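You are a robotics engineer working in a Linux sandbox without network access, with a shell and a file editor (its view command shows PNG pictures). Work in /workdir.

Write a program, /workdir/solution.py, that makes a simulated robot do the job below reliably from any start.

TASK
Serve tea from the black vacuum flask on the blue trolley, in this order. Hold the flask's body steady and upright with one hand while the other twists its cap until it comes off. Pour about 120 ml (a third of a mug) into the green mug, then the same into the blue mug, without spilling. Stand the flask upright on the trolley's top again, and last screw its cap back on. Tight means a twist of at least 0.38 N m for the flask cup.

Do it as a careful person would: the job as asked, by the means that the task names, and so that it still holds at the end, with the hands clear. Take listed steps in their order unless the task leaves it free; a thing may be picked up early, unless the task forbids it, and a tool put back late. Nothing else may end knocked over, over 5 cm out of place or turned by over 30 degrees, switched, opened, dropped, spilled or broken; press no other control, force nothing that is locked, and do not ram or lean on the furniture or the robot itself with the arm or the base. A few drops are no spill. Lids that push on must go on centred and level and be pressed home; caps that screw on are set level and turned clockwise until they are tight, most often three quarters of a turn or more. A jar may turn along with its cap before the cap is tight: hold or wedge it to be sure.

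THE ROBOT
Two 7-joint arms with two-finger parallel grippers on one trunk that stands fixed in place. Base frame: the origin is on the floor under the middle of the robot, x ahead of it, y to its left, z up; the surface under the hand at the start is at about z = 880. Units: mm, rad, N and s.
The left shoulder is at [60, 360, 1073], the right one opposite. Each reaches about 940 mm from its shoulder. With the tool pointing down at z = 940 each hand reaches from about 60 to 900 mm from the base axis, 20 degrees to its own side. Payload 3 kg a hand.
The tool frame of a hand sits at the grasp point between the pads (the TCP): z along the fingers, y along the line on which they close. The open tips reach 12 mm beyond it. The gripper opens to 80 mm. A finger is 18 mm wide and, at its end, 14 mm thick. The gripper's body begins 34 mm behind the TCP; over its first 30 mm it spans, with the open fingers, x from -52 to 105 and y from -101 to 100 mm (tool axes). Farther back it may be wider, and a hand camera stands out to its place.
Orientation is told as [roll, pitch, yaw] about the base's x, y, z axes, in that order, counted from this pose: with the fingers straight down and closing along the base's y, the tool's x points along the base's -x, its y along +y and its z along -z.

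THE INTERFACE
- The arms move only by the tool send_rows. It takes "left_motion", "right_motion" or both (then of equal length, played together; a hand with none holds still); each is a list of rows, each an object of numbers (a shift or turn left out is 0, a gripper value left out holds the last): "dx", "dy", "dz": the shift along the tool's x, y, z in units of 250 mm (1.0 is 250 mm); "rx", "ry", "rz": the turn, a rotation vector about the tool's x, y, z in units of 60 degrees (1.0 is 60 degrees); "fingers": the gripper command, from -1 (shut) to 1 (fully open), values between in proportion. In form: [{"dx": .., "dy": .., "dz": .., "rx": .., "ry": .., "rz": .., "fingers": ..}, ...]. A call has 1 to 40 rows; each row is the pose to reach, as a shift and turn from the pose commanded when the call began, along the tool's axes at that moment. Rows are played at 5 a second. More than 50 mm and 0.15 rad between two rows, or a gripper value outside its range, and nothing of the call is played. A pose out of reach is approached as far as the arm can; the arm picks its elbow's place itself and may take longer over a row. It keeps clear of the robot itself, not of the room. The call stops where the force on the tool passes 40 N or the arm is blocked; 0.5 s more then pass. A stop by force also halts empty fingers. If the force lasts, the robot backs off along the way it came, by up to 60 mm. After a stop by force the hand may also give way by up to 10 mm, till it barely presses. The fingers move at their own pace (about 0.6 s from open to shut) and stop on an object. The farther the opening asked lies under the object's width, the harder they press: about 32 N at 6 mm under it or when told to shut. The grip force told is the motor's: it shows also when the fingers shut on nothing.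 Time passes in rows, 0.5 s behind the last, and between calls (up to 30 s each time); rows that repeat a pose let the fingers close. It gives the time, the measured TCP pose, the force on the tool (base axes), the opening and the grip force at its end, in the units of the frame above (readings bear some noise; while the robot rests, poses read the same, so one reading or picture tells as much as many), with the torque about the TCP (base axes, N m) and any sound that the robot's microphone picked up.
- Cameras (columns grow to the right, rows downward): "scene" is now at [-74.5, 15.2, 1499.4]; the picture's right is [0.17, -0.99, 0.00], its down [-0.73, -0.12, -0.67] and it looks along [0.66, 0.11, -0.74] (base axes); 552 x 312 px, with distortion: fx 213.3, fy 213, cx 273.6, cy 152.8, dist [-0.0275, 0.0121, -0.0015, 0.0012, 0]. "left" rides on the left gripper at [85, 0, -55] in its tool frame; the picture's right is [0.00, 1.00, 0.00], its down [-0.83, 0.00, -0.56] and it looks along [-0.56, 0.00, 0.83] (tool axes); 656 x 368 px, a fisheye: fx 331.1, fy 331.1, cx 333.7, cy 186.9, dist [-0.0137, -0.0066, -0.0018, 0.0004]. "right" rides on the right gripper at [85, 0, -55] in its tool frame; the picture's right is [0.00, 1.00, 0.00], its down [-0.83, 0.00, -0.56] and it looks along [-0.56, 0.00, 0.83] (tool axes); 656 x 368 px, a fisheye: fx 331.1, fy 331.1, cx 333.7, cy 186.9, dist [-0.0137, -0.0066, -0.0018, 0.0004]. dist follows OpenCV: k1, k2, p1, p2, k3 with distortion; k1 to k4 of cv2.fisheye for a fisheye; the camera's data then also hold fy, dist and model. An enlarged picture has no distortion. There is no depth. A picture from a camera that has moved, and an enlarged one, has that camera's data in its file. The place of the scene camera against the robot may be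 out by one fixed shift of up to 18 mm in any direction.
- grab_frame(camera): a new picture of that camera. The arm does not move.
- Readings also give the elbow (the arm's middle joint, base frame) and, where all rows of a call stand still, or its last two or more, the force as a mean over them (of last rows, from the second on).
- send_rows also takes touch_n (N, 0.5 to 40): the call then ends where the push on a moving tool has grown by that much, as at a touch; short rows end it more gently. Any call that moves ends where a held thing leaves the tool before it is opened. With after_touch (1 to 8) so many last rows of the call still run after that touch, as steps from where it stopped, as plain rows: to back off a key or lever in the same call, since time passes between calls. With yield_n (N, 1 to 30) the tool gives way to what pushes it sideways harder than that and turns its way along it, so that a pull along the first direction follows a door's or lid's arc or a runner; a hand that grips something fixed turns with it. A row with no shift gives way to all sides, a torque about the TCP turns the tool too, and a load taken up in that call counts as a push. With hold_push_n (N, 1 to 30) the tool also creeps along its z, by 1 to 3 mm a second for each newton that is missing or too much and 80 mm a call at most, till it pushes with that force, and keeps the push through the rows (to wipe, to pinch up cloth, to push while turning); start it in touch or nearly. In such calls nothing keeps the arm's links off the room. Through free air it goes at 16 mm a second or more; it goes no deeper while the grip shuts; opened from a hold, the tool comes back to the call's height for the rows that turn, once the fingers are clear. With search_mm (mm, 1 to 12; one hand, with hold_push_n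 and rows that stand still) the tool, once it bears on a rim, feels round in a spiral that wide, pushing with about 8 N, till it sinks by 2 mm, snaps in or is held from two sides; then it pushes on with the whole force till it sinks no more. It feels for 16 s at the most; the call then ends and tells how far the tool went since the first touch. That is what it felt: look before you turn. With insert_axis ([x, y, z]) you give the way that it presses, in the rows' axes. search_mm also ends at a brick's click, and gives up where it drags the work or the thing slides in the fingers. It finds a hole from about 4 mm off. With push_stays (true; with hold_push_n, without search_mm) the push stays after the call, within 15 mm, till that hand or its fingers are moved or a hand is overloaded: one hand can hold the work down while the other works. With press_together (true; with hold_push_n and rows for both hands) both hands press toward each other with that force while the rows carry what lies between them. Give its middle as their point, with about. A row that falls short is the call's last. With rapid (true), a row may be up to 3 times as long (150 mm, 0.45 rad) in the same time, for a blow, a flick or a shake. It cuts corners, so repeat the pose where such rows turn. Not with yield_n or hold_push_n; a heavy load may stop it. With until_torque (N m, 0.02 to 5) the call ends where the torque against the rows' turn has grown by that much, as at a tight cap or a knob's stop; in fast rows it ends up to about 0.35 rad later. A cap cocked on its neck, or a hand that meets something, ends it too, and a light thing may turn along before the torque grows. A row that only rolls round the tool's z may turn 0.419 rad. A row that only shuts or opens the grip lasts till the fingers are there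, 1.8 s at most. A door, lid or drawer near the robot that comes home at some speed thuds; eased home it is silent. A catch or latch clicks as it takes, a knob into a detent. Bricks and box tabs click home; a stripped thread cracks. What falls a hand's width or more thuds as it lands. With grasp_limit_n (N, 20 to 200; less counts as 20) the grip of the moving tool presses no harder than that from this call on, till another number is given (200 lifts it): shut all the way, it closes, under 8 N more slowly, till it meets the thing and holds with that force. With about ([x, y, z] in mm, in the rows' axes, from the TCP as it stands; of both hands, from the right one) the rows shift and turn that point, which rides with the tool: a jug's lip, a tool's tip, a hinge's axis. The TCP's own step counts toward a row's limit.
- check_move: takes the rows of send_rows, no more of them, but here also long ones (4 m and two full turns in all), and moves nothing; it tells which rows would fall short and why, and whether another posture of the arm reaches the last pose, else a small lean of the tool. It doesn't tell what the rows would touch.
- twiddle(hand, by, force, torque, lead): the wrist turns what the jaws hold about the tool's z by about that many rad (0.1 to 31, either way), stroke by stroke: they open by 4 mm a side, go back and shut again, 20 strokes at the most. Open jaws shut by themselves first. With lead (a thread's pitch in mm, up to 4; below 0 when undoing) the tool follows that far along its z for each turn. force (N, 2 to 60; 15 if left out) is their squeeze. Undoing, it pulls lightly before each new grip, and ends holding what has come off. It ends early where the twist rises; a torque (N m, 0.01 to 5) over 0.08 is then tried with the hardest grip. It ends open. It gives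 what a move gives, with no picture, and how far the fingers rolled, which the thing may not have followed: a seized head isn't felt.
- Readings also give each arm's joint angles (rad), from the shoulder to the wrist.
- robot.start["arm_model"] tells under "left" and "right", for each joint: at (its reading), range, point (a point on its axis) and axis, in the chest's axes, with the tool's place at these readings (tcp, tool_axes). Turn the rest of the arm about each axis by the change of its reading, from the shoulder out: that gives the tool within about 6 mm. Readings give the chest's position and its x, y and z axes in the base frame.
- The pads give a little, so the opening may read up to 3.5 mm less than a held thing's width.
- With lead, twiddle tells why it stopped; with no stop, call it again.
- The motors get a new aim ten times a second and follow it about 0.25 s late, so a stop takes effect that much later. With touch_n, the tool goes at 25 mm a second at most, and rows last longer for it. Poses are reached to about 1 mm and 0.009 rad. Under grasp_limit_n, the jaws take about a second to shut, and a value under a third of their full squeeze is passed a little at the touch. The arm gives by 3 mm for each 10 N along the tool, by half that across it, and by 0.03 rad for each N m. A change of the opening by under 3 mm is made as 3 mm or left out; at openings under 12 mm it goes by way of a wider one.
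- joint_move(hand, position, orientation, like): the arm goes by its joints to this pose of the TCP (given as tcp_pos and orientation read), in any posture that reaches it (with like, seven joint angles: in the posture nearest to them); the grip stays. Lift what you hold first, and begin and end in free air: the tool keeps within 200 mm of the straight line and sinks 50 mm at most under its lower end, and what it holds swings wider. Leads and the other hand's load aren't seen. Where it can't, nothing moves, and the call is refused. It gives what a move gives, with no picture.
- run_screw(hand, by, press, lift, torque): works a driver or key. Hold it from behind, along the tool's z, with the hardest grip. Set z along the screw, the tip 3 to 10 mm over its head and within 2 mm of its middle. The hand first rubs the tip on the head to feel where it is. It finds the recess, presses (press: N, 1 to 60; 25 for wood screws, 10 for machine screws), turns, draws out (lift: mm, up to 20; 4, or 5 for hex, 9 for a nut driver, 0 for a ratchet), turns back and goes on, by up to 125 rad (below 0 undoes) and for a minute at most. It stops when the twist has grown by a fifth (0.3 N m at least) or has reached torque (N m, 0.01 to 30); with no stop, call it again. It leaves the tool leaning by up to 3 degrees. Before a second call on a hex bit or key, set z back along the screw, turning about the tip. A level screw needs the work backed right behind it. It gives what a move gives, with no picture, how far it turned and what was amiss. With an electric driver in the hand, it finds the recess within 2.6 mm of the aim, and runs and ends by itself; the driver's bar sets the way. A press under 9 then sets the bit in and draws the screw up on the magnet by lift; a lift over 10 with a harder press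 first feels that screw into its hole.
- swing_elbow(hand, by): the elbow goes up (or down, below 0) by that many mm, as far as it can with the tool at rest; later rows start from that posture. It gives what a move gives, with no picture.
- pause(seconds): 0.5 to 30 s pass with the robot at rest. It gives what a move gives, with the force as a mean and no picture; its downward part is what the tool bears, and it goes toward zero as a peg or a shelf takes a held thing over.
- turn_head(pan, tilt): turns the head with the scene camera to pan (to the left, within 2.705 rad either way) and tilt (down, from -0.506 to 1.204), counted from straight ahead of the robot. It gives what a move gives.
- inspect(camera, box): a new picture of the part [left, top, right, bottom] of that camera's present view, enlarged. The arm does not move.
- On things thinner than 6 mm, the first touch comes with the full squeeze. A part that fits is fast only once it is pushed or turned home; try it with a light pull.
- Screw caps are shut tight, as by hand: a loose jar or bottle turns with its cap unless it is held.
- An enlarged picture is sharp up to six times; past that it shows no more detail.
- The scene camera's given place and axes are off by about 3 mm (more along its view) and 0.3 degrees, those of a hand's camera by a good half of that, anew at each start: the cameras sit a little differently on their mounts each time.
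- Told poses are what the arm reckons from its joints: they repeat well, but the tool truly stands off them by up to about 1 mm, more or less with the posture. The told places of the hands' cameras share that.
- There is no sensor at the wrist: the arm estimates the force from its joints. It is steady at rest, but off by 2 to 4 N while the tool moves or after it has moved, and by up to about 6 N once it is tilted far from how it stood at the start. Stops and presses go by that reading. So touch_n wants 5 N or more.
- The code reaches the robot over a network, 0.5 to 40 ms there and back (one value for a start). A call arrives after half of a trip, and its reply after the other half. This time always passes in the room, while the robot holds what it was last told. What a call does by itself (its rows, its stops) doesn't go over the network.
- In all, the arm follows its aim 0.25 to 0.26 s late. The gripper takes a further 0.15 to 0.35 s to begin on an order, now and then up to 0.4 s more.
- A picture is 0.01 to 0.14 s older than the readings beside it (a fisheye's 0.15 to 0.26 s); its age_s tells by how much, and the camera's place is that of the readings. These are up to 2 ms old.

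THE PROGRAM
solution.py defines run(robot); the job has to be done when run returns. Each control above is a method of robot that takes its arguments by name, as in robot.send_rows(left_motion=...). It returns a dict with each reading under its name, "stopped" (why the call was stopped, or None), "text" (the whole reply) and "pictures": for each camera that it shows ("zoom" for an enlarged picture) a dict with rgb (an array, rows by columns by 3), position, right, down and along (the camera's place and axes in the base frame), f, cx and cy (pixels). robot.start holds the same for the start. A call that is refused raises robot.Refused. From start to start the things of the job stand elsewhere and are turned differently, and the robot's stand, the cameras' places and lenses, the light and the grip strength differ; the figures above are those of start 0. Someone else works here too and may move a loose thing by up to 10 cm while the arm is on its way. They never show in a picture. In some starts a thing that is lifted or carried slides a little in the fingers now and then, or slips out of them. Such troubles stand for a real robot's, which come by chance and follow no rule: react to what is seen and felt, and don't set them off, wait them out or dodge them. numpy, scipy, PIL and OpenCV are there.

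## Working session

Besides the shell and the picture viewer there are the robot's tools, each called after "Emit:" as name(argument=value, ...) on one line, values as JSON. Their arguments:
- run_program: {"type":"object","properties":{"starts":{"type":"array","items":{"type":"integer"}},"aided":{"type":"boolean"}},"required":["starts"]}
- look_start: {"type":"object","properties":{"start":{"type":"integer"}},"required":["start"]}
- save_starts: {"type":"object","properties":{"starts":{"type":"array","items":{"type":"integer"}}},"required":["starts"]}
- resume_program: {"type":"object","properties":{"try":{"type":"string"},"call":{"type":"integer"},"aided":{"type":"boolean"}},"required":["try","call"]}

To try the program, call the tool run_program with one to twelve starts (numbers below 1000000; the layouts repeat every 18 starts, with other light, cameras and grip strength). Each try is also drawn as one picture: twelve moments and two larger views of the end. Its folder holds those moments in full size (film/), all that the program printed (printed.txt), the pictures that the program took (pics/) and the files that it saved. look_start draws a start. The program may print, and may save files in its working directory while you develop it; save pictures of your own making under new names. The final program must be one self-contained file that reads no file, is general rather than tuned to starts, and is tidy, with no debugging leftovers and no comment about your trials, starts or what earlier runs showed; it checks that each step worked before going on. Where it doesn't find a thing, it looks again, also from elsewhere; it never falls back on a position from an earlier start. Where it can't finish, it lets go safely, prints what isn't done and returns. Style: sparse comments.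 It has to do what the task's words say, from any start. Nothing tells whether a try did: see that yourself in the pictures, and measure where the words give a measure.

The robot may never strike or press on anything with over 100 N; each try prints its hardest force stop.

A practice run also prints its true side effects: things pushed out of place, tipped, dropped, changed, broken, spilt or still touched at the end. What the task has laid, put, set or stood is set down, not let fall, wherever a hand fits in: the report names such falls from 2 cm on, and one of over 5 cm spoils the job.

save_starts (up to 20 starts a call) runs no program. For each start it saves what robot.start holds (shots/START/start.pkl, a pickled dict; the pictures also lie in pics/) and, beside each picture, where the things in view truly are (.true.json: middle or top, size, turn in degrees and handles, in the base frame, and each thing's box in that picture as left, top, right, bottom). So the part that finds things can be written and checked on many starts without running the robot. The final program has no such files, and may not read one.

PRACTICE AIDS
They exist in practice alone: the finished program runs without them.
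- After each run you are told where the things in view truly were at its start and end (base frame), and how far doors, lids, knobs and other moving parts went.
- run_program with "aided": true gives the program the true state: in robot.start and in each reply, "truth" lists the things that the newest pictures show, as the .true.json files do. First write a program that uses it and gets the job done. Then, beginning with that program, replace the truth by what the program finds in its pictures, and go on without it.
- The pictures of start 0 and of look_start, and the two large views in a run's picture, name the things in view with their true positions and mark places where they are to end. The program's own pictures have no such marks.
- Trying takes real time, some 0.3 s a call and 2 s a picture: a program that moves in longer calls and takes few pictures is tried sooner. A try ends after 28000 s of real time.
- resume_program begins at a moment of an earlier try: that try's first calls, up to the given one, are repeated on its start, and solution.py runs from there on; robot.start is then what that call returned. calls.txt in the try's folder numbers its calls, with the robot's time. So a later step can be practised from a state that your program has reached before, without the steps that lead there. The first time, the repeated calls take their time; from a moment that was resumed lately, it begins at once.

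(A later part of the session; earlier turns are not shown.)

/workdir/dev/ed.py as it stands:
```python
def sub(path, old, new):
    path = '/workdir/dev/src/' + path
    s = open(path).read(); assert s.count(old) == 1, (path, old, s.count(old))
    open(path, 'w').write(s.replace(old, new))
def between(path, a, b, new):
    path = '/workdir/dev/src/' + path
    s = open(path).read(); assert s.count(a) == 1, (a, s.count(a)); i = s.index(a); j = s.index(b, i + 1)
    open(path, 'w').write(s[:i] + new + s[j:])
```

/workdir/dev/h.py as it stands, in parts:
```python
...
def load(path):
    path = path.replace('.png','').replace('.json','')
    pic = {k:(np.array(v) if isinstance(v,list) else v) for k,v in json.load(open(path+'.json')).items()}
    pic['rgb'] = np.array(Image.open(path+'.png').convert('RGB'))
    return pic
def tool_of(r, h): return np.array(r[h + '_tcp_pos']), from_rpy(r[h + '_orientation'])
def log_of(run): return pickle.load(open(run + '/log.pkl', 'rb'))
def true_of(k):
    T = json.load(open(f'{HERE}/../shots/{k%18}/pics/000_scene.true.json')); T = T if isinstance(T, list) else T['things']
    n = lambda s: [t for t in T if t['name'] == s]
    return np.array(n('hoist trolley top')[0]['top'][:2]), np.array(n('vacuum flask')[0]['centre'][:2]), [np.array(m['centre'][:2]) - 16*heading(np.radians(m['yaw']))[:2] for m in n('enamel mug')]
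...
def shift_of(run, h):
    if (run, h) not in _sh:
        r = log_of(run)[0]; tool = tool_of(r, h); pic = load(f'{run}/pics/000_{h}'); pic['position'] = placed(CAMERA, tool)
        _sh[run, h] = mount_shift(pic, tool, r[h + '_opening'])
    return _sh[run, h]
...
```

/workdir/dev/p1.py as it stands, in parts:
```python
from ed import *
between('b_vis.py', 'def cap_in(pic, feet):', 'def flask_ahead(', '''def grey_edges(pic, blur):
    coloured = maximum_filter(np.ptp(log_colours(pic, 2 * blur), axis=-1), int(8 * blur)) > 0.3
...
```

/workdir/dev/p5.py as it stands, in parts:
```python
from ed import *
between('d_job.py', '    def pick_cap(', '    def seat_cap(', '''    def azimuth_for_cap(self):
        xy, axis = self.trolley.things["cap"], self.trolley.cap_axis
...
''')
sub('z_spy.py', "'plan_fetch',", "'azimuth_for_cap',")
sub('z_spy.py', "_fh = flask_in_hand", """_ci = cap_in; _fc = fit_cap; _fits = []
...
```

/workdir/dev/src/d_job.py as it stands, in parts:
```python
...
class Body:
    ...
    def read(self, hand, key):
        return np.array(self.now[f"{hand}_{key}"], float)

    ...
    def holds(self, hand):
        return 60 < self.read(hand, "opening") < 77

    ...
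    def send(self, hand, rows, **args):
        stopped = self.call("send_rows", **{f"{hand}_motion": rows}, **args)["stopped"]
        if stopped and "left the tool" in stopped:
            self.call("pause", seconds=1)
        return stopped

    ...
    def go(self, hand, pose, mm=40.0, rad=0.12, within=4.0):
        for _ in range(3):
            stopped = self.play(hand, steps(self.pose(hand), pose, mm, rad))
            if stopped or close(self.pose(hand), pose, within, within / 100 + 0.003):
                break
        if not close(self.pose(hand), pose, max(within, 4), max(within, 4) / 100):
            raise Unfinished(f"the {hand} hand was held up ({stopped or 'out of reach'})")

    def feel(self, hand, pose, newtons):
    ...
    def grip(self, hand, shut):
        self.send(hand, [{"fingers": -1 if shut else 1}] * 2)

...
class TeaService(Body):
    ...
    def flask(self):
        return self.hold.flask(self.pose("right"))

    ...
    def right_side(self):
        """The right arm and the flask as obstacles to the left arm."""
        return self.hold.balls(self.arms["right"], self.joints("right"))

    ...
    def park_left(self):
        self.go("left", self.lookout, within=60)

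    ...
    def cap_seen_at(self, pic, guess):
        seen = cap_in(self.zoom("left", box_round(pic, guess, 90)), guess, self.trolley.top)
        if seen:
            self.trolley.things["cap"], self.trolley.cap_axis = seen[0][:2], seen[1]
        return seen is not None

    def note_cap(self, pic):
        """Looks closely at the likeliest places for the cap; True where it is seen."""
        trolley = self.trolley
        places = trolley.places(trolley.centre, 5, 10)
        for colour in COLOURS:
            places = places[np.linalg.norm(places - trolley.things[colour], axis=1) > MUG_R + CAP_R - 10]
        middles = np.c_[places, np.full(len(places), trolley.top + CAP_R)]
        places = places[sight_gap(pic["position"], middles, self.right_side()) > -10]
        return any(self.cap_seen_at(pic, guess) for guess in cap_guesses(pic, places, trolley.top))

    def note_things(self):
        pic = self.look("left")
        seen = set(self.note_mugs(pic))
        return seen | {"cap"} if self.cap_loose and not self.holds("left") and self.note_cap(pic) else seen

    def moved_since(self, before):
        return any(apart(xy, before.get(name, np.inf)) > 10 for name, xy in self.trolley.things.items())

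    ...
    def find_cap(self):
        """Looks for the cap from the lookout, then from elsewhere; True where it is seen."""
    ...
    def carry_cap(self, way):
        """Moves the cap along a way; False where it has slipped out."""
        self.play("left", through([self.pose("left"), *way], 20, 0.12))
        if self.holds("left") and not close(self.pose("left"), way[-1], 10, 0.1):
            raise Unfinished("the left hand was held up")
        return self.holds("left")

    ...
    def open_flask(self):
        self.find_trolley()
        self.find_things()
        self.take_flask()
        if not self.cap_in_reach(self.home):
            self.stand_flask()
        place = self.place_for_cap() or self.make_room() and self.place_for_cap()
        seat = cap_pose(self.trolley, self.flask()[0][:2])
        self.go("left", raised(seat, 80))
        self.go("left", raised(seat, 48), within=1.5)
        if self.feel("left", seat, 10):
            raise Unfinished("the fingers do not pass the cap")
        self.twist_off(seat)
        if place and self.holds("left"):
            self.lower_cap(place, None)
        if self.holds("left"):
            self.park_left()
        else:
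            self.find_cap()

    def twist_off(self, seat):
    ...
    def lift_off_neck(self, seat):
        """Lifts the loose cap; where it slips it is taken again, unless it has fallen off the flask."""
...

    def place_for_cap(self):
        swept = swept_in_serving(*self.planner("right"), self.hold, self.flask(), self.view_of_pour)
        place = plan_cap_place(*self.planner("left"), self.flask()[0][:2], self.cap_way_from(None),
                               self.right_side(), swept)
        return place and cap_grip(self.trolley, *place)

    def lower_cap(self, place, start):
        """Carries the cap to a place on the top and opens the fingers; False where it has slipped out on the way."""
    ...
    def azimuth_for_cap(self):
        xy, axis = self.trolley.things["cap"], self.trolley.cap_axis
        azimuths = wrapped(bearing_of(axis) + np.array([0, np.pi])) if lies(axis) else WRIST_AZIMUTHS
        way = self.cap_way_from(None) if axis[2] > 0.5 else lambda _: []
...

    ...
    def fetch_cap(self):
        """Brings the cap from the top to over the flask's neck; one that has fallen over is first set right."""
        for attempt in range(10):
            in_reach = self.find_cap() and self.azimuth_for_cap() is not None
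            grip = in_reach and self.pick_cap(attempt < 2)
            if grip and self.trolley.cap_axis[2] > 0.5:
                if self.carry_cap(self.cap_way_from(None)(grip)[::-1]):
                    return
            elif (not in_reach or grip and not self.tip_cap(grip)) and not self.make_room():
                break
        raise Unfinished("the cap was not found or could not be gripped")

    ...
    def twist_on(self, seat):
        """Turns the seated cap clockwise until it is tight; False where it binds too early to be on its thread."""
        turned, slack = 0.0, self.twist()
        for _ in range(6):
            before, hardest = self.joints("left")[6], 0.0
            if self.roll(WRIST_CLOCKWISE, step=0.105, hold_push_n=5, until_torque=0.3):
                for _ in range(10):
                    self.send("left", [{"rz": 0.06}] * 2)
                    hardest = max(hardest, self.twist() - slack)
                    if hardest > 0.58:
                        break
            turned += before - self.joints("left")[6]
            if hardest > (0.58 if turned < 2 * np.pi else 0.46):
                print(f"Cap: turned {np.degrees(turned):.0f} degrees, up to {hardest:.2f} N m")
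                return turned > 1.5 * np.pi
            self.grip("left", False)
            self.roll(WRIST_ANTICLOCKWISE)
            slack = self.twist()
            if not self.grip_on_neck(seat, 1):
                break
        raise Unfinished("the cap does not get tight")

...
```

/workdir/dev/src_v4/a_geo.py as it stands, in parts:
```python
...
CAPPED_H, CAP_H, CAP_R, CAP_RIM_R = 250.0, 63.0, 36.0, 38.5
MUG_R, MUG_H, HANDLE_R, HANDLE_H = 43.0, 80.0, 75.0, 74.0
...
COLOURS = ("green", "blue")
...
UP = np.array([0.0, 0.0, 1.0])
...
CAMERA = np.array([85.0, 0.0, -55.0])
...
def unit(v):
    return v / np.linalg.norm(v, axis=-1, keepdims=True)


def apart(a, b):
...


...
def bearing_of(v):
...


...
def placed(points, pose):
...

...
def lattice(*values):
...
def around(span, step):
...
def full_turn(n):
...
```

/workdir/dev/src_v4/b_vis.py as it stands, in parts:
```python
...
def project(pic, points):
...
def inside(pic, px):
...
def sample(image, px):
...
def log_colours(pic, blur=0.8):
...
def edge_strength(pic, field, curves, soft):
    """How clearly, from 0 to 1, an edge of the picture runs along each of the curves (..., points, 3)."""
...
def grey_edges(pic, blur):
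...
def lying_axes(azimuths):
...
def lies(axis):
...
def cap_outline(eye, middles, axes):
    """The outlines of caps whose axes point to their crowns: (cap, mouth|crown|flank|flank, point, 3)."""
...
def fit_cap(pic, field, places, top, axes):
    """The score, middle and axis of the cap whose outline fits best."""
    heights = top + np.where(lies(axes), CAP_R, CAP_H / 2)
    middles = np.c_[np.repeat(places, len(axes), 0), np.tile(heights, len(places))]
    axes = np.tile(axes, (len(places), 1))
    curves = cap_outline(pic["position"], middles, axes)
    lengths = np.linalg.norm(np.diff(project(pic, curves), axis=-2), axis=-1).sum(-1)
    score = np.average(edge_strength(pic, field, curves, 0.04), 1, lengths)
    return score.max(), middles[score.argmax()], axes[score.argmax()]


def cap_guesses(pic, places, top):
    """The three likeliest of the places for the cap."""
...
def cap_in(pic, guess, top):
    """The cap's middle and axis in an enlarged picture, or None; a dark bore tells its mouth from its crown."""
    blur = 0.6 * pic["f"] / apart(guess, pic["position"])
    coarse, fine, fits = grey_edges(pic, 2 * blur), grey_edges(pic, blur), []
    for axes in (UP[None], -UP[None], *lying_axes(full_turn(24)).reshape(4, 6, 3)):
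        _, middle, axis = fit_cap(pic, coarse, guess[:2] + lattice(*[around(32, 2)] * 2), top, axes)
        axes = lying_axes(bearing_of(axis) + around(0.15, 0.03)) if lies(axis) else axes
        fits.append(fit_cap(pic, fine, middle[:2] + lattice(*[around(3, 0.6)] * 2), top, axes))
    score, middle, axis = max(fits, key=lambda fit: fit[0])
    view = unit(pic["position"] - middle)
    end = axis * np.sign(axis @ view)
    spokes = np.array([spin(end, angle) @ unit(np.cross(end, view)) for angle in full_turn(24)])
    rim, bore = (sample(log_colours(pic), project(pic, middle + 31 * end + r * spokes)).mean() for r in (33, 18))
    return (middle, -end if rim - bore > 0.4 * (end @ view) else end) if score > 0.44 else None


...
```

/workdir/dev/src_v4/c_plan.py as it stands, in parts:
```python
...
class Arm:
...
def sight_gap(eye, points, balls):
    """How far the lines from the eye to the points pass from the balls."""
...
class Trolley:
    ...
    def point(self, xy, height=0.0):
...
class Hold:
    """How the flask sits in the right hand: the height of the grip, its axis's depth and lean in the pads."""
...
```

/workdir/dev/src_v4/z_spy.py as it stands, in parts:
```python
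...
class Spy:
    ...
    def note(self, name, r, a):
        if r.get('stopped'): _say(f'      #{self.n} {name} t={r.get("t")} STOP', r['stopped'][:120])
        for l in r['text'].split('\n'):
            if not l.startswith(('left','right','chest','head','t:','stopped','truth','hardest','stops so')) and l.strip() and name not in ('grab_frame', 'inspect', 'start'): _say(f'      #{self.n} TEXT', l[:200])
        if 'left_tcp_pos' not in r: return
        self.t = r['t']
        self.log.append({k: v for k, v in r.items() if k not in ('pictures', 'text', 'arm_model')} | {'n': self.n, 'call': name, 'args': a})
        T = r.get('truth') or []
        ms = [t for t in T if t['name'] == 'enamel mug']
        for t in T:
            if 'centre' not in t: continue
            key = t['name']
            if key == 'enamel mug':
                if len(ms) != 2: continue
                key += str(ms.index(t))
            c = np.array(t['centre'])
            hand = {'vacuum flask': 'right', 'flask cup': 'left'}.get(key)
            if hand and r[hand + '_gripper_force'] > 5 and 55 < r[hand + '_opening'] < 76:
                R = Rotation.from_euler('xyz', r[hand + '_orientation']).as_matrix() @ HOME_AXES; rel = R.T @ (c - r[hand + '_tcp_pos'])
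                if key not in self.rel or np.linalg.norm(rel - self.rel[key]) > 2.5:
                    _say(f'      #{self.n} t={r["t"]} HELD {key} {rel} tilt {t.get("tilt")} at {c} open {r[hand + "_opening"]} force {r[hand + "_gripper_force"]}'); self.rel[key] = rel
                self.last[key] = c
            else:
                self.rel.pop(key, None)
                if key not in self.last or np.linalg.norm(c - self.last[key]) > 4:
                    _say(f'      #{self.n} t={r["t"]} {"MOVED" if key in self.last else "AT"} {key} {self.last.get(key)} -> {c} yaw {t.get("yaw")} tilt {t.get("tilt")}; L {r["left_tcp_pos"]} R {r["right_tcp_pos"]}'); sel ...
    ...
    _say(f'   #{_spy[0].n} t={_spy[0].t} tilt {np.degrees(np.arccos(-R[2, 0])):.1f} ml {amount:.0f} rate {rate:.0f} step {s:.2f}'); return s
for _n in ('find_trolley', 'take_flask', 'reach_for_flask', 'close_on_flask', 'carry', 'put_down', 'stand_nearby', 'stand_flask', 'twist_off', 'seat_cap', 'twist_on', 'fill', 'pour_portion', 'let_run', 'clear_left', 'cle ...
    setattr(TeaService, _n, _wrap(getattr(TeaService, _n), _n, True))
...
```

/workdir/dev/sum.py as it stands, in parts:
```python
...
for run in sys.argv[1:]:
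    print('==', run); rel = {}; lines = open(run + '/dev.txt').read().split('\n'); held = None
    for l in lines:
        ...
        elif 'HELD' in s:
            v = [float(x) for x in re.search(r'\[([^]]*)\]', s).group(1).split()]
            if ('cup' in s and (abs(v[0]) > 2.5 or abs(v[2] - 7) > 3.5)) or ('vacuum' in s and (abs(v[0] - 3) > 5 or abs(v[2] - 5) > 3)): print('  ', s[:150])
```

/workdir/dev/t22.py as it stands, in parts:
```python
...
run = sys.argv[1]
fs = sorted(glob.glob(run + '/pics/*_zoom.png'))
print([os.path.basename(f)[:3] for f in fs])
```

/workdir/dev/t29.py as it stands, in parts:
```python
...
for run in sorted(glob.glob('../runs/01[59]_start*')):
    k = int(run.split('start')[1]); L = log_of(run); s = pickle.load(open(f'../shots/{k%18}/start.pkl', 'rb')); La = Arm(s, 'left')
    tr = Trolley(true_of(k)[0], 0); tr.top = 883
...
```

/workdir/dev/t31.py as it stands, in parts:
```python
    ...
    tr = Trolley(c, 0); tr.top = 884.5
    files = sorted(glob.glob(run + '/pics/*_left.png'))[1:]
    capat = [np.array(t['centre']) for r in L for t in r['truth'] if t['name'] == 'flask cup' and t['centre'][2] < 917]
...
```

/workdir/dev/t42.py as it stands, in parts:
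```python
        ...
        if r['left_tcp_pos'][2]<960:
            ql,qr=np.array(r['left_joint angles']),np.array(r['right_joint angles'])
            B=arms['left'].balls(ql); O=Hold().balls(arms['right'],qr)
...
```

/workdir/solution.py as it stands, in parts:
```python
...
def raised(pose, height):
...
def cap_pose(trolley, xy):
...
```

```bash
cd /workdir/dev; cat > t60.py <<'E'
from h import *
import re
data = []
for run in sorted(glob.glob('../runs/02[5-7]_start*')):
    calls = [l.split() for l in open(run + '/calls.txt')]
    insp = [int(c[0]) for c in calls if c[3] == 'inspect']
    zooms = sorted(glob.glob(run + '/pics/*_zoom.png'))
    assert len(insp) == len(zooms), run
    L = log_of(run); lines = open(run + '/dev.txt').read().split('\n')
    top = float([l for l in lines if l.startswith('top')][0].split()[1])
    for i, l in enumerate(lines):
        m = re.match(r'\s*#(\d+) t=\S+ cap_in = (.*)', l)
        if not m: continue
        n = int(m.group(1)); guess = np.array([float(x) for x in re.search(r'\[([^]]*)\]', lines[i + 1]).group(1).split()])
        prev = [r for r in L if r['n'] <= n]
        caps = [t for r in prev[-3:] for t in r.get('truth') or [] if t['name'] == 'flask cup']
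        f = zooms[insp.index(n)]
        tool = tool_of(prev[-1], 'left')
        pos = placed(CAMERA + shift_of(run, 'left'), tool)
        wide = [g for g in sorted(glob.glob(run + '/pics/*_left.png')) if os.path.basename(g) < os.path.basename(f)][-1]
        data.append(dict(file=f, wide=wide, pos=pos, guess=guess, top=top, true=caps[-1] if caps else None, n=n, res=m.group(2), run=run, r=prev[-1]))
pickle.dump(data, open('capdata.pkl', 'wb')); print(len(data))
E
python3 t60.py; python3 - <<'E'
import pickle
d = pickle.load(open('/workdir/runs/023_start4/caps.pkl','rb')); print(type(d), len(d), type(d[0]), [type(x) for x in d[0]] if not isinstance(d[0], dict) else d[0].keys())
d = pickle.load(open('/workdir/runs/024_start14/caps.pkl','rb')); print(type(d), len(d), type(d[0]), [type(x) for x in d[0]] if not isinstance(d[0], dict) else d[0].keys())
E
ls -t t5*.py | head; grep -l caps.pkl *.py
```

```text
206
<class 'list'> 24 <class 'tuple'> [<class 'str'>, <class 'numpy.ndarray'>, <class 'dict'>, <class 'dict'>, <class 'tuple'>, <class 'numpy.ndarray'>, <class 'dict'>, <class 'numpy.ndarray'>, <class 'numpy.float64'>, <class 'numpy.float64'>]
<class 'list'> 3 <class 'tuple'> [<class 'str'>, <class 'numpy.ndarray'>, <class 'dict'>, <class 'dict'>, <class 'tuple'>, <class 'numpy.ndarray'>, <class 'dict'>, <class 'numpy.ndarray'>, <class 'numpy.float64'>, <class 'numpy.float64'>]
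t55.py
t56.py
t51.py
t54.py
t53.py
t52.py
t50.py
t5.py
e11.py
t50.py
t51.py
t52.py
t53.py
t54.py
```

```bash
cd /workdir/dev; cat t54.py; grep -n "caps" e11.py; cat > t61.py <<'E'
from h import *
D = pickle.load(open('capdata.pkl', 'rb'))
out = []
def fits_of(pic, guess, top):
    blur = 0.6 * pic["f"] / apart(guess, pic["position"])
    coarse, fine, fits = grey_edges(pic, 2 * blur), grey_edges(pic, blur), []
    for axes in (UP[None], -UP[None], *lying_axes(full_turn(24)).reshape(4, 6, 3)):
        _, middle, axis = fit_cap(pic, coarse, guess[:2] + lattice(*[around(32, 2)] * 2), top, axes)
        axes = lying_axes(bearing_of(axis) + around(0.15, 0.03)) if lies(axis) else axes
        fits.append(fit_cap(pic, fine, middle[:2] + lattice(*[around(3, 0.6)] * 2), top, axes))
    return fits
for d in D:
    pic = load(d['file']); pic['position'] = d['pos']
    d['fits'] = fits_of(pic, d['guess'], d['top'])
pickle.dump(D, open('capdata.pkl', 'wb'))
E
time python3 t61.py
```

```text
from h import *
exec(open('capf.py').read())
b,soft,step=map(float,sys.argv[1:4])
for run in ('023_start4','023_start9','024_start14','024_start15'):
    D=pickle.load(open(f'../runs/{run}/caps.pkl','rb'))
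    for kind,axis,T,pic,tool,fl,things,cen,turn,top in D:
        if kind!='look': continue
        c=np.array(T['centre']); t=time.time(); tr=Trolley(cen,turn); tr.top=top
        pl=tr.places(cen,step,15); eye=pic['position']
        for xy in [things['green'],things['blue'],fl[:2]]: pl=pl[np.linalg.norm(pl-xy,axis=1)>70]
        P=np.c_[pl,np.full(len(pl),top+33)]; d=unit(P-eye); B=fl+np.outer([25, 70, 115, 160, 220], UP)
        pl=pl[(np.linalg.norm(np.cross(d[:,None],B-eye),axis=-1)>45).all(1)]
        pl=pl[dark_and_grey(pic,np.c_[pl,np.full(len(pl),top)][:,None]+rings([(20,55),(20,15)],6))>.9]
        s,m,a=cap_table(pic,grey_edges(pic,b),pl,top,np.vstack([UP,cap_axes(full_turn(16)[:8])]),soft,8)
        out=[]
        for _ in range(5):
            k=s.argmax(); out.append(f'{s[k]:.2f}/{apart(m[k,:2],c[:2]):.0f}'); s=s*(np.linalg.norm(m-m[k],axis=1)>50)
        print(run,T['tilt'],len(pl),out,f'{time.time()-t:.1f}s')
60:        _pickle.dump(data, open('caps.pkl', 'wb'))
real	2m24.071s
user	2m17.157s
sys	0m6.920s
```

```bash
cd /workdir/dev; cat > t62.py <<'E'
from h import *
D = pickle.load(open('capdata.pkl', 'rb'))
rows = []
for d in D:
    pic = load(d['file']); pic['position'] = d['pos']
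    score, middle, axis = max(d['fits'], key=lambda f: f[0])
    T = d['true']; err = 999 if T is None else apart(np.array(T['centre'][:2]), middle[:2])
    cls_ok = T is not None and (abs(T['tilt'] - 90) < 30) == bool(lies(axis))
    view = unit(pic['position'] - middle); u = unit(np.cross(view, UP)); v = np.cross(view, u)
    g = lattice(around(28, 4), around(28, 4)); g = g[np.linalg.norm(g, axis=1) < 29]
    c = sample(log_colours(pic, 1.5), project(pic, middle + g[:, :1] * u + g[:, 1:] * v))
    allc = log_colours(pic, 1.5).reshape(-1, 3); grey = allc[np.ptp(allc, axis=1) < 0.3].mean(1)
    mat = np.percentile(grey, 30)
    parts = edge_strength(pic, grey_edges(pic, 0.6 * pic["f"] / apart(d['guess'], pic["position"])), cap_outline(pic['position'], middle[None], axis[None]), 0.04)[0]
    rows.append((err < 6 and cls_ok, score, err, np.exp(np.percentile(c.mean(1), 95)) - 8, np.percentile(c.mean(1), 95) - mat, np.percentile(np.ptp(c, axis=1), 95), parts, os.path.relpath(d['file'], '../runs'), T and T['tilt']))
pickle.dump(rows, open('/tmp/rows.pkl', 'wb'))
good = [r for r in rows if r[0]]; bad = [r for r in rows if not r[0]]
print(len(good), len(bad))
f = lambda r: f'{r[1]:.2f} err {r[2]:.0f} bright {r[3]:.0f} rel {r[4]:.2f} col {r[5]:.2f} {r[6]} {r[7]} {r[8]}'
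print('lowest good'); [print(f(r)) for r in sorted(good, key=lambda r: r[1])[:22]]
print('brightest good'); [print(f(r)) for r in sorted(good, key=lambda r: -r[4])[:8]]
print('brightest good abs'); [print(f(r)) for r in sorted(good, key=lambda r: -r[3])[:4]]
print('colourful good'); [print(f(r)) for r in sorted(good, key=lambda r: -r[5])[:4]]
print('bad'); [print(f(r)) for r in sorted(bad, key=lambda r: -r[1])]
E
python3 t62.py
```

```text
187 19
lowest good
0.48 err 3 bright 104 rel 0.49 col 0.11 [0.64 0.4  0.36 0.43] 027_start9/pics/107_zoom.png 90
0.51 err 2 bright 101 rel 0.29 col 0.14 [0.7  0.44 0.34 0.43] 027_start11/pics/137_zoom.png 90
0.52 err 1 bright 98 rel 0.26 col 0.17 [0.63 0.46 0.3  0.62] 027_start11/pics/098_zoom.png 90
0.52 err 2 bright 112 rel 0.57 col 0.09 [0.53 0.54 0.4  0.52] 027_start9/pics/072_zoom.png 0
0.53 err 3 bright 111 rel 0.29 col 0.14 [0.62 0.56 0.37 0.48] 027_start11/pics/103_zoom.png 90
0.53 err 2 bright 107 rel 0.30 col 0.12 [0.75 0.38 0.39 0.54] 027_start11/pics/123_zoom.png 90
0.54 err 1 bright 94 rel 0.74 col 0.08 [0.27 0.86 0.4  0.4 ] 026_start39/pics/428_zoom.png 0
0.54 err 1 bright 108 rel 0.56 col 0.05 [0.5  0.54 0.51 0.74] 026_start37/pics/382_zoom.png 0
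0.54 err 1 bright 86 rel 0.49 col 0.08 [0.6  0.5  0.67 0.24] 026_start39/pics/076_zoom.png 0
0.54 err 1 bright 101 rel 0.53 col 0.09 [0.67 0.4  0.76 0.42] 027_start7/pics/120_zoom.png 0
0.55 err 5 bright 69 rel 0.40 col 0.48 [0.44 0.7  0.49 0.51] 027_start10/pics/152_zoom.png 180
0.55 err 2 bright 84 rel 0.57 col 0.08 [0.56 0.57 0.51 0.42] 026_start39/pics/275_zoom.png 0
0.55 err 3 bright 108 rel 0.67 col 0.04 [0.46 0.59 0.72 0.64] 027_start13/pics/081_zoom.png 0
0.55 err 2 bright 80 rel 0.48 col 0.08 [0.53 0.6  0.42 0.49] 026_start39/pics/423_zoom.png 0
0.55 err 1 bright 91 rel 0.56 col 0.16 [0.64 0.48 0.68 0.39] 027_start0/pics/112_zoom.png 0
0.56 err 0 bright 95 rel 0.57 col 0.15 [0.64 0.51 0.67 0.32] 027_start0/pics/133_zoom.png 0
0.56 err 0 bright 140 rel 0.82 col 0.07 [0.73 0.41 0.43 0.61] 027_start4/pics/115_zoom.png 90
0.56 err 1 bright 74 rel 0.30 col 0.06 [0.7  0.36 0.8  0.42] 027_start2/pics/191_zoom.png 90
0.56 err 2 bright 85 rel 0.50 col 0.08 [0.56 0.61 0.34 0.46] 026_start39/pics/409_zoom.png 0
0.56 err 2 bright 115 rel 0.63 col 0.07 [0.47 0.63 0.69 0.56] 025_start36/pics/457_zoom.png 0
0.56 err 2 bright 77 rel 0.45 col 0.08 [0.51 0.66 0.45 0.41] 026_start39/pics/079_zoom.png 0
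0.57 err 2 bright 119 rel 0.77 col 0.04 [0.44 0.71 0.54 0.6 ] 027_start12/pics/081_zoom.png 0
brightest good
0.56 err 0 bright 140 rel 0.82 col 0.07 [0.73 0.41 0.43 0.61] 027_start4/pics/115_zoom.png 90
0.58 err 3 bright 149 rel 0.80 col 0.12 [0.45 0.73 0.61 0.47] 026_start17/pics/428_zoom.png 0
0.67 err 1 bright 125 rel 0.78 col 0.09 [0.73 0.65 0.55 0.62] 027_start5/pics/080_zoom.png 0
0.63 err 2 bright 153 rel 0.78 col 0.06 [0.69 0.48 0.83 0.52] 027_start1/pics/111_zoom.png 90
0.65 err 1 bright 153 rel 0.78 col 0.07 [0.66 0.67 0.62 0.52] 026_start40/pics/407_zoom.png 0
0.66 err 1 bright 124 rel 0.77 col 0.10 [0.62 0.78 0.48 0.55] 026_start35/pics/434_zoom.png 0
0.57 err 2 bright 119 rel 0.77 col 0.04 [0.44 0.71 0.54 0.6 ] 027_start12/pics/081_zoom.png 0
0.58 err 4 bright 140 rel 0.74 col 0.13 [0.26 0.87 0.45 0.8 ] 026_start20/pics/449_zoom.png 0
brightest good abs
0.64 err 0 bright 161 rel 0.50 col 0.20 [0.74 0.54 0.79 0.53] 027_start11/pics/076_zoom.png 0
0.63 err 2 bright 153 rel 0.78 col 0.06 [0.69 0.48 0.83 0.52] 027_start1/pics/111_zoom.png 90
0.65 err 1 bright 153 rel 0.78 col 0.07 [0.66 0.67 0.62 0.52] 026_start40/pics/407_zoom.png 0
0.70 err 1 bright 150 rel 0.56 col 0.08 [0.79 0.58 0.93 0.59] 027_start1/pics/072_zoom.png 0
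colourful good
0.55 err 5 bright 69 rel 0.40 col 0.48 [0.44 0.7  0.49 0.51] 027_start10/pics/152_zoom.png 180
0.62 err 3 bright 72 rel 0.41 col 0.34 [0.87 0.45 0.54 0.35] 027_start10/pics/166_zoom.png 180
0.64 err 3 bright 87 rel 0.47 col 0.21 [0.82 0.55 0.35 0.54] 027_start10/pics/124_zoom.png 180
0.66 err 3 bright 92 rel 0.45 col 0.20 [0.82 0.59 0.31 0.66] 027_start10/pics/128_zoom.png 180
bad
0.48 err 7 bright 70 rel 0.42 col 0.08 [0.39 0.48 0.87 0.28] 025_start36/pics/134_zoom.png 0
0.48 err 293 bright 45 rel 0.10 col 0.09 [0.79 0.12 0.74 0.17] 027_start15/pics/072_zoom.png 0
0.46 err 9 bright 67 rel 0.41 col 0.08 [0.51 0.32 0.16 0.88] 025_start36/pics/140_zoom.png 0
0.45 err 11 bright 64 rel 0.40 col 0.08 [0.46 0.31 0.26 0.82] 025_start36/pics/130_zoom.png 0
0.43 err 999 bright 59 rel 0.11 col 0.31 [0.16 0.72 0.73 0.13] 027_start7/pics/157_zoom.png None
0.41 err 999 bright 175 rel 1.30 col 1.00 [0.66 0.15 0.04 0.71] 027_start7/pics/158_zoom.png None
0.35 err 999 bright 54 rel 0.08 col 0.12 [0.11 0.09 0.5  0.82] 027_start7/pics/173_zoom.png None
0.34 err 999 bright 187 rel 1.26 col 0.89 [0.16 0.36 0.98 0.08] 027_start7/pics/175_zoom.png None
0.33 err 999 bright 62 rel 0.21 col 0.14 [0.14 0.07 0.84 0.44] 027_start7/pics/174_zoom.png None
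0.33 err 999 bright 87 rel 0.49 col 0.10 [0.69 0.08 0.32 0.12] 027_start7/pics/167_zoom.png None
0.33 err 999 bright 87 rel 0.07 col 0.10 [0.21 0.41 0.61 0.14] 027_start7/pics/143_zoom.png None
0.33 err 999 bright 192 rel 1.30 col 0.90 [0.32 0.14 0.07 0.95] 027_start7/pics/144_zoom.png None
0.33 err 999 bright 110 rel 0.17 col 0.09 [0.22 0.55 0.09 0.24] 027_start7/pics/151_zoom.png None
0.31 err 999 bright 113 rel 0.18 col 0.09 [0.28 0.11 0.53 0.42] 027_start7/pics/149_zoom.png None
0.30 err 999 bright 209 rel 1.31 col 0.82 [0.28 0.17 0.05 0.86] 027_start7/pics/142_zoom.png None
0.29 err 999 bright 109 rel 0.20 col 0.09 [0.16 0.16 0.24 0.82] 027_start7/pics/166_zoom.png None
0.29 err 999 bright 108 rel 0.17 col 0.09 [0.06 0.05 0.96 0.26] 027_start7/pics/165_zoom.png None
0.28 err 999 bright 106 rel 0.19 col 0.09 [0.29 0.26 0.23 0.32] 027_start7/pics/150_zoom.png None
0.20 err 999 bright 67 rel 0.11 col 0.11 [0.14 0.12 0.67 0.03] 027_start7/pics/159_zoom.png None
```

```bash
cd /workdir/dev; cat > t63.py <<'E'
from h import *
part = int(sys.argv[1])
D = pickle.load(open('capdata.pkl', 'rb'))
def fit_cap(pic, field, places, top, axes):
    heights = top + np.where(lies(axes), CAP_R, CAP_H / 2)
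    middles = np.c_[np.repeat(places, len(axes), 0), np.tile(heights, len(places))]
    axes = np.tile(axes, (len(places), 1))
    curves = cap_outline(pic["position"], middles, axes)
    lengths = np.linalg.norm(np.diff(project(pic, curves), axis=-2), axis=-1).sum(-1)
    score = np.exp(np.average(np.log(edge_strength(pic, field, curves, 0.04) + 1e-3), 1, lengths))
    return score.max(), middles[score.argmax()], axes[score.argmax()]
def fits_of(pic, guess, top):
    blur = 0.6 * pic["f"] / apart(guess, pic["position"])
    coarse, fine, fits = grey_edges(pic, 2 * blur), grey_edges(pic, blur), []
    for axes in (UP[None], -UP[None], *lying_axes(full_turn(24)).reshape(4, 6, 3)):
        _, middle, axis = fit_cap(pic, coarse, guess[:2] + lattice(*[around(32, 2)] * 2), top, axes)
        axes = lying_axes(bearing_of(axis) + around(0.15, 0.03)) if lies(axis) else axes
        fits.append(fit_cap(pic, fine, middle[:2] + lattice(*[around(3, 0.6)] * 2), top, axes))
    return fits
rows = []
for d in D[part::2]:
    pic = load(d['file']); pic['position'] = d['pos']
    fits = fits_of(pic, d['guess'], d['top'])
    score, middle, axis = max(fits, key=lambda f: f[0])
    T = d['true']; err = 999 if T is None else apart(np.array(T['centre'][:2]), middle[:2])
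    cls_ok = T is not None and (abs(T['tilt'] - 90) < 30) == bool(lies(axis))
    other = max(f[0] for f in fits if lies(f[2]) != lies(axis))
    old = max(d['fits'], key=lambda f: f[0]); oldm = old[0] - max(f[0] for f in d['fits'] if lies(f[2]) != lies(old[2]))
    rows.append((err < 6 and cls_ok, score, err, score - other, oldm, os.path.relpath(d['file'], '../runs'), T and T['tilt']))
pickle.dump(rows, open(f'/tmp/rows{part}.pkl', 'wb'))
E
(python3 t63.py 0 & python3 t63.py 1; wait); python3 - <<'E'
import pickle
rows = pickle.load(open('/tmp/rows0.pkl','rb')) + pickle.load(open('/tmp/rows1.pkl','rb'))
good = [r for r in rows if r[0]]; bad = [r for r in rows if not r[0]]
print(len(good), len(bad))
f = lambda r: f'{r[1]:.2f} err {r[2]:.0f} margin {r[3]:.2f} old {r[4]:.2f} {r[5]} {r[6]}'
print('lowest good'); [print(f(r)) for r in sorted(good, key=lambda r: r[1])[:10]]
print('lowest margin'); [print(f(r)) for r in sorted(good, key=lambda r: r[3])[:10]]
print('bad'); [print(f(r)) for r in sorted(bad, key=lambda r: -r[1])[:10]]
E
```

```text
189 17
lowest good
0.43 err 1 margin 0.01 old 0.00 025_start36/pics/130_zoom.png 0
0.43 err 1 margin 0.02 old 0.00 025_start36/pics/140_zoom.png 0
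0.47 err 3 margin 0.14 old 0.15 027_start9/pics/107_zoom.png 90
0.49 err 3 margin 0.11 old 0.09 027_start11/pics/137_zoom.png 90
0.50 err 2 margin 0.12 old 0.12 027_start11/pics/098_zoom.png 90
0.51 err 0 margin 0.09 old 0.11 026_start39/pics/428_zoom.png 0
0.51 err 2 margin 0.11 old 0.11 027_start11/pics/123_zoom.png 90
0.52 err 2 margin 0.15 old 0.11 027_start9/pics/072_zoom.png 0
0.52 err 1 margin 0.19 old 0.14 027_start7/pics/120_zoom.png 0
0.53 err 3 margin 0.09 old 0.12 026_start20/pics/449_zoom.png 0
lowest margin
0.43 err 1 margin 0.01 old 0.00 025_start36/pics/130_zoom.png 0
0.43 err 1 margin 0.02 old 0.00 025_start36/pics/140_zoom.png 0
0.65 err 4 margin 0.05 old 0.05 027_start1/pics/142_zoom.png 180
0.54 err 1 margin 0.07 old 0.04 026_start37/pics/382_zoom.png 0
0.58 err 3 margin 0.07 old 0.08 027_start10/pics/166_zoom.png 180
0.59 err 2 margin 0.08 old 0.09 025_start36/pics/299_zoom.png 0
0.51 err 0 margin 0.09 old 0.11 026_start39/pics/428_zoom.png 0
0.61 err 3 margin 0.09 old 0.08 027_start10/pics/124_zoom.png 180
0.53 err 3 margin 0.09 old 0.12 026_start20/pics/449_zoom.png 0
0.66 err 2 margin 0.10 old 0.10 026_start37/pics/098_zoom.png 0
bad
0.45 err 7 margin 0.01 old 0.01 025_start36/pics/134_zoom.png 0
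0.34 err 285 margin 0.01 old 0.07 027_start15/pics/072_zoom.png 0
0.32 err 999 margin 0.05 old 0.04 027_start7/pics/157_zoom.png None
0.29 err 999 margin 0.07 old 0.10 027_start7/pics/143_zoom.png None
0.29 err 999 margin 0.02 old 0.00 027_start7/pics/158_zoom.png None
0.28 err 999 margin 0.08 old 0.08 027_start7/pics/149_zoom.png None
0.28 err 999 margin 0.08 old 0.09 027_start7/pics/150_zoom.png None
0.27 err 999 margin 0.02 old 0.02 027_start7/pics/151_zoom.png None
0.25 err 999 margin 0.06 old 0.09 027_start7/pics/175_zoom.png None
0.25 err 999 margin 0.05 old 0.03 027_start7/pics/165_zoom.png None
```

```bash
cd /workdir/dev; cat > t64.py <<'E'
from h import *
part = int(sys.argv[1])
D = pickle.load(open('capdata.pkl', 'rb'))
arith = fit_cap
def geo(pic, field, places, top, axes):
    heights = top + np.where(lies(axes), CAP_R, CAP_H / 2)
    middles = np.c_[np.repeat(places, len(axes), 0), np.tile(heights, len(places))]
    axes = np.tile(axes, (len(places), 1))
    curves = cap_outline(pic["position"], middles, axes)
    lengths = np.linalg.norm(np.diff(project(pic, curves), axis=-2), axis=-1).sum(-1)
    score = np.exp(np.average(np.log(edge_strength(pic, field, curves, 0.04) + 1e-3), 1, lengths))
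    return score.max(), middles[score.argmax()], axes[score.argmax()]
seen = set(); E = []
for d in D:
    if d['true'] is None or d['pos'][2] < 1300: continue
    key = (d['run'], tuple(np.round(np.array(d['true']['centre'])/10)), d['true']['tilt'])
    if key not in seen: seen.add(key); E.append(d)
for d in E[part::2]:
    k = int(d['run'].split('start')[1]); cen, fl, mugs = true_of(k)
    start = pickle.load(open(f'../shots/{k%18}/start.pkl', 'rb'))
    tr = Trolley(cen, 0.0); tr.top = d['top']
    pic = load(d['wide']); pic['position'] = d['pos']
    places = tr.places(cen, 5, 10)
    for m in mugs: places = places[np.linalg.norm(places - m, axis=1) > MUG_R + CAP_R - 10]
    balls = Hold().balls(Arm(start, 'right'), np.array(d['r']['right_joint angles']))
    places = places[sight_gap(pic['position'], np.c_[places, np.full(len(places), tr.top + CAP_R)], balls) > -10]
    out = []
    for f in (arith, geo):
        sc = []
        def fit_cap(*a):
            r = f(*a); sc.append(r[0]); return r
        G = list(cap_guesses(pic, places, tr.top))
        out.append(' '.join(f'{s:.2f}/{apart(g[:2], np.array(d["true"]["centre"][:2])):<3.0f}' for s, g in zip(sc, G)))
    print(d['run'][8:], d['true']['tilt'], ' | '.join(out), flush=True)
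E
(python3 t64.py 0 > /tmp/a0 & python3 t64.py 1 > /tmp/a1; wait); cat /tmp/a0 /tmp/a1 | sort
```

```text
025_start34 0  | 
025_start36 0  | 
026_start14 0  | 
026_start17 0  | 
026_start20 0  | 
026_start24 0  | 
026_start3 0  | 
026_start35 0  | 
026_start37 0  | 
026_start38 0  | 
026_start39 0  | 
026_start40 0  | 
026_start6 0  | 
026_start8 0  | 
027_start0 0  | 
027_start0 0  | 
027_start1 0  | 
027_start1 0  | 
027_start1 180  | 
027_start1 90  | 
027_start1 90  | 
027_start10 0  | 
027_start10 180  | 
027_start11 0  | 
027_start11 90  | 
027_start12 0  | 
027_start13 0  | 
027_start13 0  | 
027_start13 90  | 
027_start15 0  | 
027_start2 0  | 
027_start2 0  | 
027_start2 180  | 
027_start2 90  | 
027_start2 90  | 
027_start4 0  | 
027_start4 0  | 
027_start4 90  | 
027_start5 0  | 
027_start5 0  | 
027_start7 0  | 
027_start9 0  | 
027_start9 0  | 
027_start9 90  | 
```

```bash
cd /workdir/dev; sed -i 's/^        G = list(cap_guesses/        sys.modules["h"].fit_cap = fit_cap\n        G = list(cap_guesses/' t64.py; (python3 t64.py 0 > /tmp/a0 & python3 t64.py 1 > /tmp/a1; wait); cat /tmp/a0 /tmp/a1 | sort
```

```text
025_start34 0 0.80/2   0.39/281 0.37/219 | 0.79/2   0.38/261 0.36/301
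025_start36 0 0.69/4   0.56/41  0.41/242 | 0.68/4   0.49/41  0.38/240
026_start14 0 0.61/5   0.45/57  0.42/238 | 0.60/5   0.38/57  0.37/137
026_start17 0 0.75/4   0.50/248 0.44/268 | 0.74/4   0.43/248 0.38/268
026_start20 0 0.78/3   0.45/450 0.43/384 | 0.77/3   0.39/450 0.35/348
026_start24 0 0.74/2   0.47/42  0.42/274 | 0.73/2   0.40/42  0.38/313
026_start3 0 0.76/2   0.41/364 0.40/282 | 0.75/2   0.36/361 0.33/332
026_start35 0 0.70/3   0.43/226 0.42/331 | 0.69/6   0.39/226 0.38/320
026_start37 0 0.84/5   0.50/36  0.48/183 | 0.84/5   0.45/183 0.44/36 
026_start38 0 0.70/5   0.42/451 0.40/179 | 0.67/5   0.38/451 0.35/92 
026_start39 0 0.74/2   0.41/268 0.38/309 | 0.73/2   0.36/229 0.35/51 
026_start40 0 0.73/2   0.46/257 0.44/281 | 0.71/2   0.42/281 0.42/261
026_start6 0 0.85/4   0.50/177 0.46/36  | 0.85/4   0.43/177 0.39/309
026_start8 0 0.83/3   0.51/43  0.45/56  | 0.83/3   0.42/47  0.41/231
027_start0 0 0.64/4   0.57/37  0.46/88  | 0.61/4   0.55/37  0.43/247
027_start0 0 0.73/3   0.50/43  0.43/87  | 0.71/3   0.45/38  0.41/88 
027_start1 0 0.84/1   0.47/44  0.43/46  | 0.83/1   0.43/46  0.40/265
027_start1 0 0.85/4   0.47/37  0.47/357 | 0.85/4   0.41/357 0.40/159
027_start1 180 0.89/6   0.44/519 0.44/57  | 0.89/6   0.40/519 0.39/52 
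027_start1 90 0.62/10  0.52/548 0.43/398 | 0.61/5   0.46/548 0.39/269
027_start1 90 0.66/6   0.45/377 0.41/48  | 0.60/6   0.40/48  0.38/282
027_start10 0 0.65/2   0.41/41  0.40/81  | 0.63/2   0.36/405 0.35/41 
027_start10 180 0.68/5   0.60/45  0.44/109 | 0.67/5   0.56/45  0.35/361
027_start11 0 0.83/3   0.39/429 0.39/147 | 0.83/3   0.36/425 0.36/147
027_start11 90 0.58/17  0.40/297 0.38/26  | 0.57/17  0.40/297 0.32/26 
027_start12 0 0.78/2   0.41/240 0.41/62  | 0.77/2   0.39/241 0.36/62 
027_start13 0 0.77/1   0.42/280 0.37/169 | 0.76/1   0.33/209 0.31/280
027_start13 0 0.83/1   0.52/41  0.42/102 | 0.83/1   0.46/41  0.40/102
027_start13 90 0.62/4   0.38/147 0.38/39  | 0.61/4   0.34/197 0.32/158
027_start15 0 0.53/2   0.49/321 0.48/292 | 0.50/2   0.46/255 0.45/330
027_start2 0 0.71/1   0.43/247 0.37/380 | 0.70/1   0.31/422 0.30/475
027_start2 0 0.79/4   0.41/191 0.38/70  | 0.78/4   0.32/431 0.32/70 
027_start2 180 0.73/5   0.39/245 0.37/377 | 0.73/5   0.31/244 0.29/199
027_start2 90 0.50/6   0.44/243 0.36/381 | 0.44/11  0.32/243 0.32/487
027_start2 90 0.56/5   0.43/245 0.36/481 | 0.54/5   0.33/485 0.32/247
027_start4 0 0.74/1   0.40/355 0.39/407 | 0.74/1   0.39/355 0.32/246
027_start4 0 0.77/1   0.36/41  0.36/252 | 0.76/1   0.33/41  0.32/275
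027_start4 90 0.66/4   0.42/450 0.41/387 | 0.64/7   0.38/391 0.36/368
027_start5 0 0.75/1   0.39/39  0.38/311 | 0.74/1   0.37/311 0.35/71 
027_start5 0 0.77/1   0.41/271 0.37/251 | 0.77/1   0.37/271 0.36/380
027_start7 0 0.45/15  0.42/311 0.38/432 | 0.41/23  0.32/326 0.31/64 
027_start9 0 0.65/3   0.51/445 0.46/291 | 0.64/3   0.48/445 0.40/421
027_start9 0 0.77/3   0.49/444 0.48/283 | 0.75/3   0.46/443 0.41/197
027_start9 90 0.50/2   0.49/478 0.47/214 | 0.48/478 0.39/9   0.39/207
```

```bash
cd /workdir/dev; python3 - <<'E'
from ed import *
sub('b_vis.py', '''    score = np.average(edge_strength(pic, field, curves, 0.04), 1, lengths)
''', '''    score = np.exp(np.average(np.log(edge_strength(pic, field, curves, 0.04) + 1e-3), 1, lengths))
''')
sub('b_vis.py', '''    """The score, middle and axis of the cap whose outline fits best."""''', '''    """The score, middle and axis of the cap whose outline fits best in all its parts."""''')
sub('b_vis.py', 'if score > 0.44 else None', 'if score > 0.41 else None')
between('d_job.py', '    def note_cap(self', '    def note_things(self', '''    def note_cap(self, pic):
        """Looks closely at the cap's last place and, where that is empty, at the likeliest others; True if seen."""
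        def in_sight(xy):
            middles = np.c_[xy, np.full(len(xy), trolley.top + CAP_R)]
            return (sight_gap(pic["position"], middles, self.right_side()) > -10) & inside(pic, project(pic, middles))
        trolley = self.trolley
        if "cap" in trolley.things:
            if not in_sight(trolley.things["cap"][None]).all():
                return False
            if self.cap_seen_at(pic, trolley.point(trolley.things["cap"], CAP_R)):
                return True
        places = trolley.places(trolley.centre, 5, 10)
        for colour in COLOURS:
            places = places[np.linalg.norm(places - trolley.things[colour], axis=1) > MUG_R + CAP_R - 10]
        return any(self.cap_seen_at(pic, guess) for guess in cap_guesses(pic, places[in_sight(places)], trolley.top))

''')
sub('d_job.py', '''        """Moves the cap along a way; False where it has slipped out."""
''', '''        """Moves the cap along a way; False where it has slipped out."""
        self.trolley.things.pop("cap", None)
''')
sub('d_job.py', '''                for _ in range(10):
                    self.send("left", [{"rz": 0.06}] * 2)''', '''                for _ in range(15):
                    self.send("left", [{"rz": 0.04}] * 2)''')
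E
grep -n '"cap"' src/[cd]_*.py | cut -c1-170; for n in $(grep -ohE "^(def|class) [A-Za-z_]+|^    def [a-z_]+" src/[a-d]_*.py | awk '{print $NF}' | sort -u) $(grep -ohE "\b[A-Z][A-Z_]{2,}\b" src/[a-d]_*.py | sort -u); do c=$(cat src/[a-d]_*.py | grep -ow "$n" | wc -l); [ $c -le 1 ] && echo "unused? $n"; done
```

```text
src/c_plan.py:312:        gap = trolley.gap(np.vstack([placed(HAND_SKIN, pose) for pose in (grip, *leaning)]), but="cap")
src/c_plan.py:334:        if leaves_room(trolley, xy, obstacles) and trolley.gap(trolley.point(xy)[None], but="cap") > CAP_RIM_R + 10:
src/d_job.py:129:        cap, way = self.trolley.things.get("cap"), partial(cap_way, self.trolley, xy, None)
src/d_job.py:195:            self.trolley.things["cap"], self.trolley.cap_axis = seen[0][:2], seen[1]
src/d_job.py:204:        if "cap" in trolley.things:
src/d_job.py:205:            if not in_sight(trolley.things["cap"][None]).all():
src/d_job.py:207:            if self.cap_seen_at(pic, trolley.point(trolley.things["cap"], CAP_R)):
src/d_job.py:217:        return seen | {"cap"} if self.cap_loose and not self.holds("left") and self.note_cap(pic) else seen
src/d_job.py:238:        seen, tried = "cap" in self.note_things(), []
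src/d_job.py:239:        for near in (self.last_seen("cap"), self.trolley.centre) * 2:
src/d_job.py:414:        self.trolley.things.pop("cap", None)
src/d_job.py:492:            self.trolley.things["cap"] = place[0][:2]
src/d_job.py:506:        xy, axis = self.trolley.things["cap"], self.trolley.cap_axis
src/d_job.py:515:            xy, axis, azimuth = trolley.things["cap"], trolley.cap_axis, self.azimuth_for_cap()
src/d_job.py:524:            if apart(trolley.things["cap"], xy) < 12 and abs(axis @ trolley.cap_axis) > 0.95:
src/d_job.py:533:        grip = cap_grip(self.trolley, self.trolley.things["cap"], azimuth, lies(self.trolley.cap_axis))
unused? run
```

```bash
cd /workdir/dev; python3 - <<'E'
from ed import *
sub('d_job.py', '''        if place and self.holds("left"):
            self.lower_cap(place, None)
        if self.holds("left"):
            self.park_left()
        else:
            self.find_cap()
''', '''        for _ in range(3):
            if place and self.holds("left"):
                self.lower_cap(place, None)
            if self.holds("left") or self.find_cap() or not self.cap_from_neck():
                break
        self.park_left()
''')
sub('d_job.py', '''    def place_for_cap(self):''', '''    def cap_from_neck(self):
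        """Feels whether the cap has dropped back onto the neck, and if so lifts it off."""
        seat = cap_pose(self.trolley, self.flask()[0][:2])
        self.go("left", raised(seat, 80))
        self.lift_off_neck(seat)
        return self.holds("left")

    def place_for_cap(self):''')
sub('d_job.py', '''            in_reach = self.find_cap() and self.azimuth_for_cap() is not None
''', '''            seen = self.find_cap()
            if not seen and self.cap_from_neck():
                return
            in_reach = seen and self.azimuth_for_cap() is not None
''')
sub('z_spy.py', "'lift_off_neck',", "'lift_off_neck', 'cap_from_neck',")
E
cat > e13.py <<'E'


def run(robot):
    mode = int(round(sum(robot.start["left_tcp_pos"]) * 10)) % 3
    print('mode', mode, ['drop on neck after lifting', 'drop on neck when fetching', 'drop low'][mode])
    job = TeaService(robot)
    real, fired = job.carry_cap, []
    def carry_cap(way):
        outward = way[-1][0][2] < job.trolley.top + 100
        if not fired and mode == 0 and outward:
            fired.append(1); job.grip("left", False); job.grip("left", True)
        if not fired and mode == 1 and not outward:
            fired.append(1); real(way); job.grip("left", False); job.grip("left", True); return False
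        if not fired and mode == 2 and outward:
            fired.append(1)
            low = [k for k, p in enumerate(way) if p[0][2] < job.trolley.top + 150][0]
            real(way[:low + 1]); job.grip("left", False); job.grip("left", True)
            return real(way[low:])
        return real(way)
    job.carry_cap = carry_cap
    for action in (job.open_flask, job.close_flask, job.clear_left, job.clear_right):
        try:
            action()
        except Unfinished as why:
            print(action.__name__, 'Unfinished', why)
E
./mk.sh e13.py; python3 -c "import ast; ast.parse(open('/workdir/solution.py').read())"
```

```text
(no output)
```

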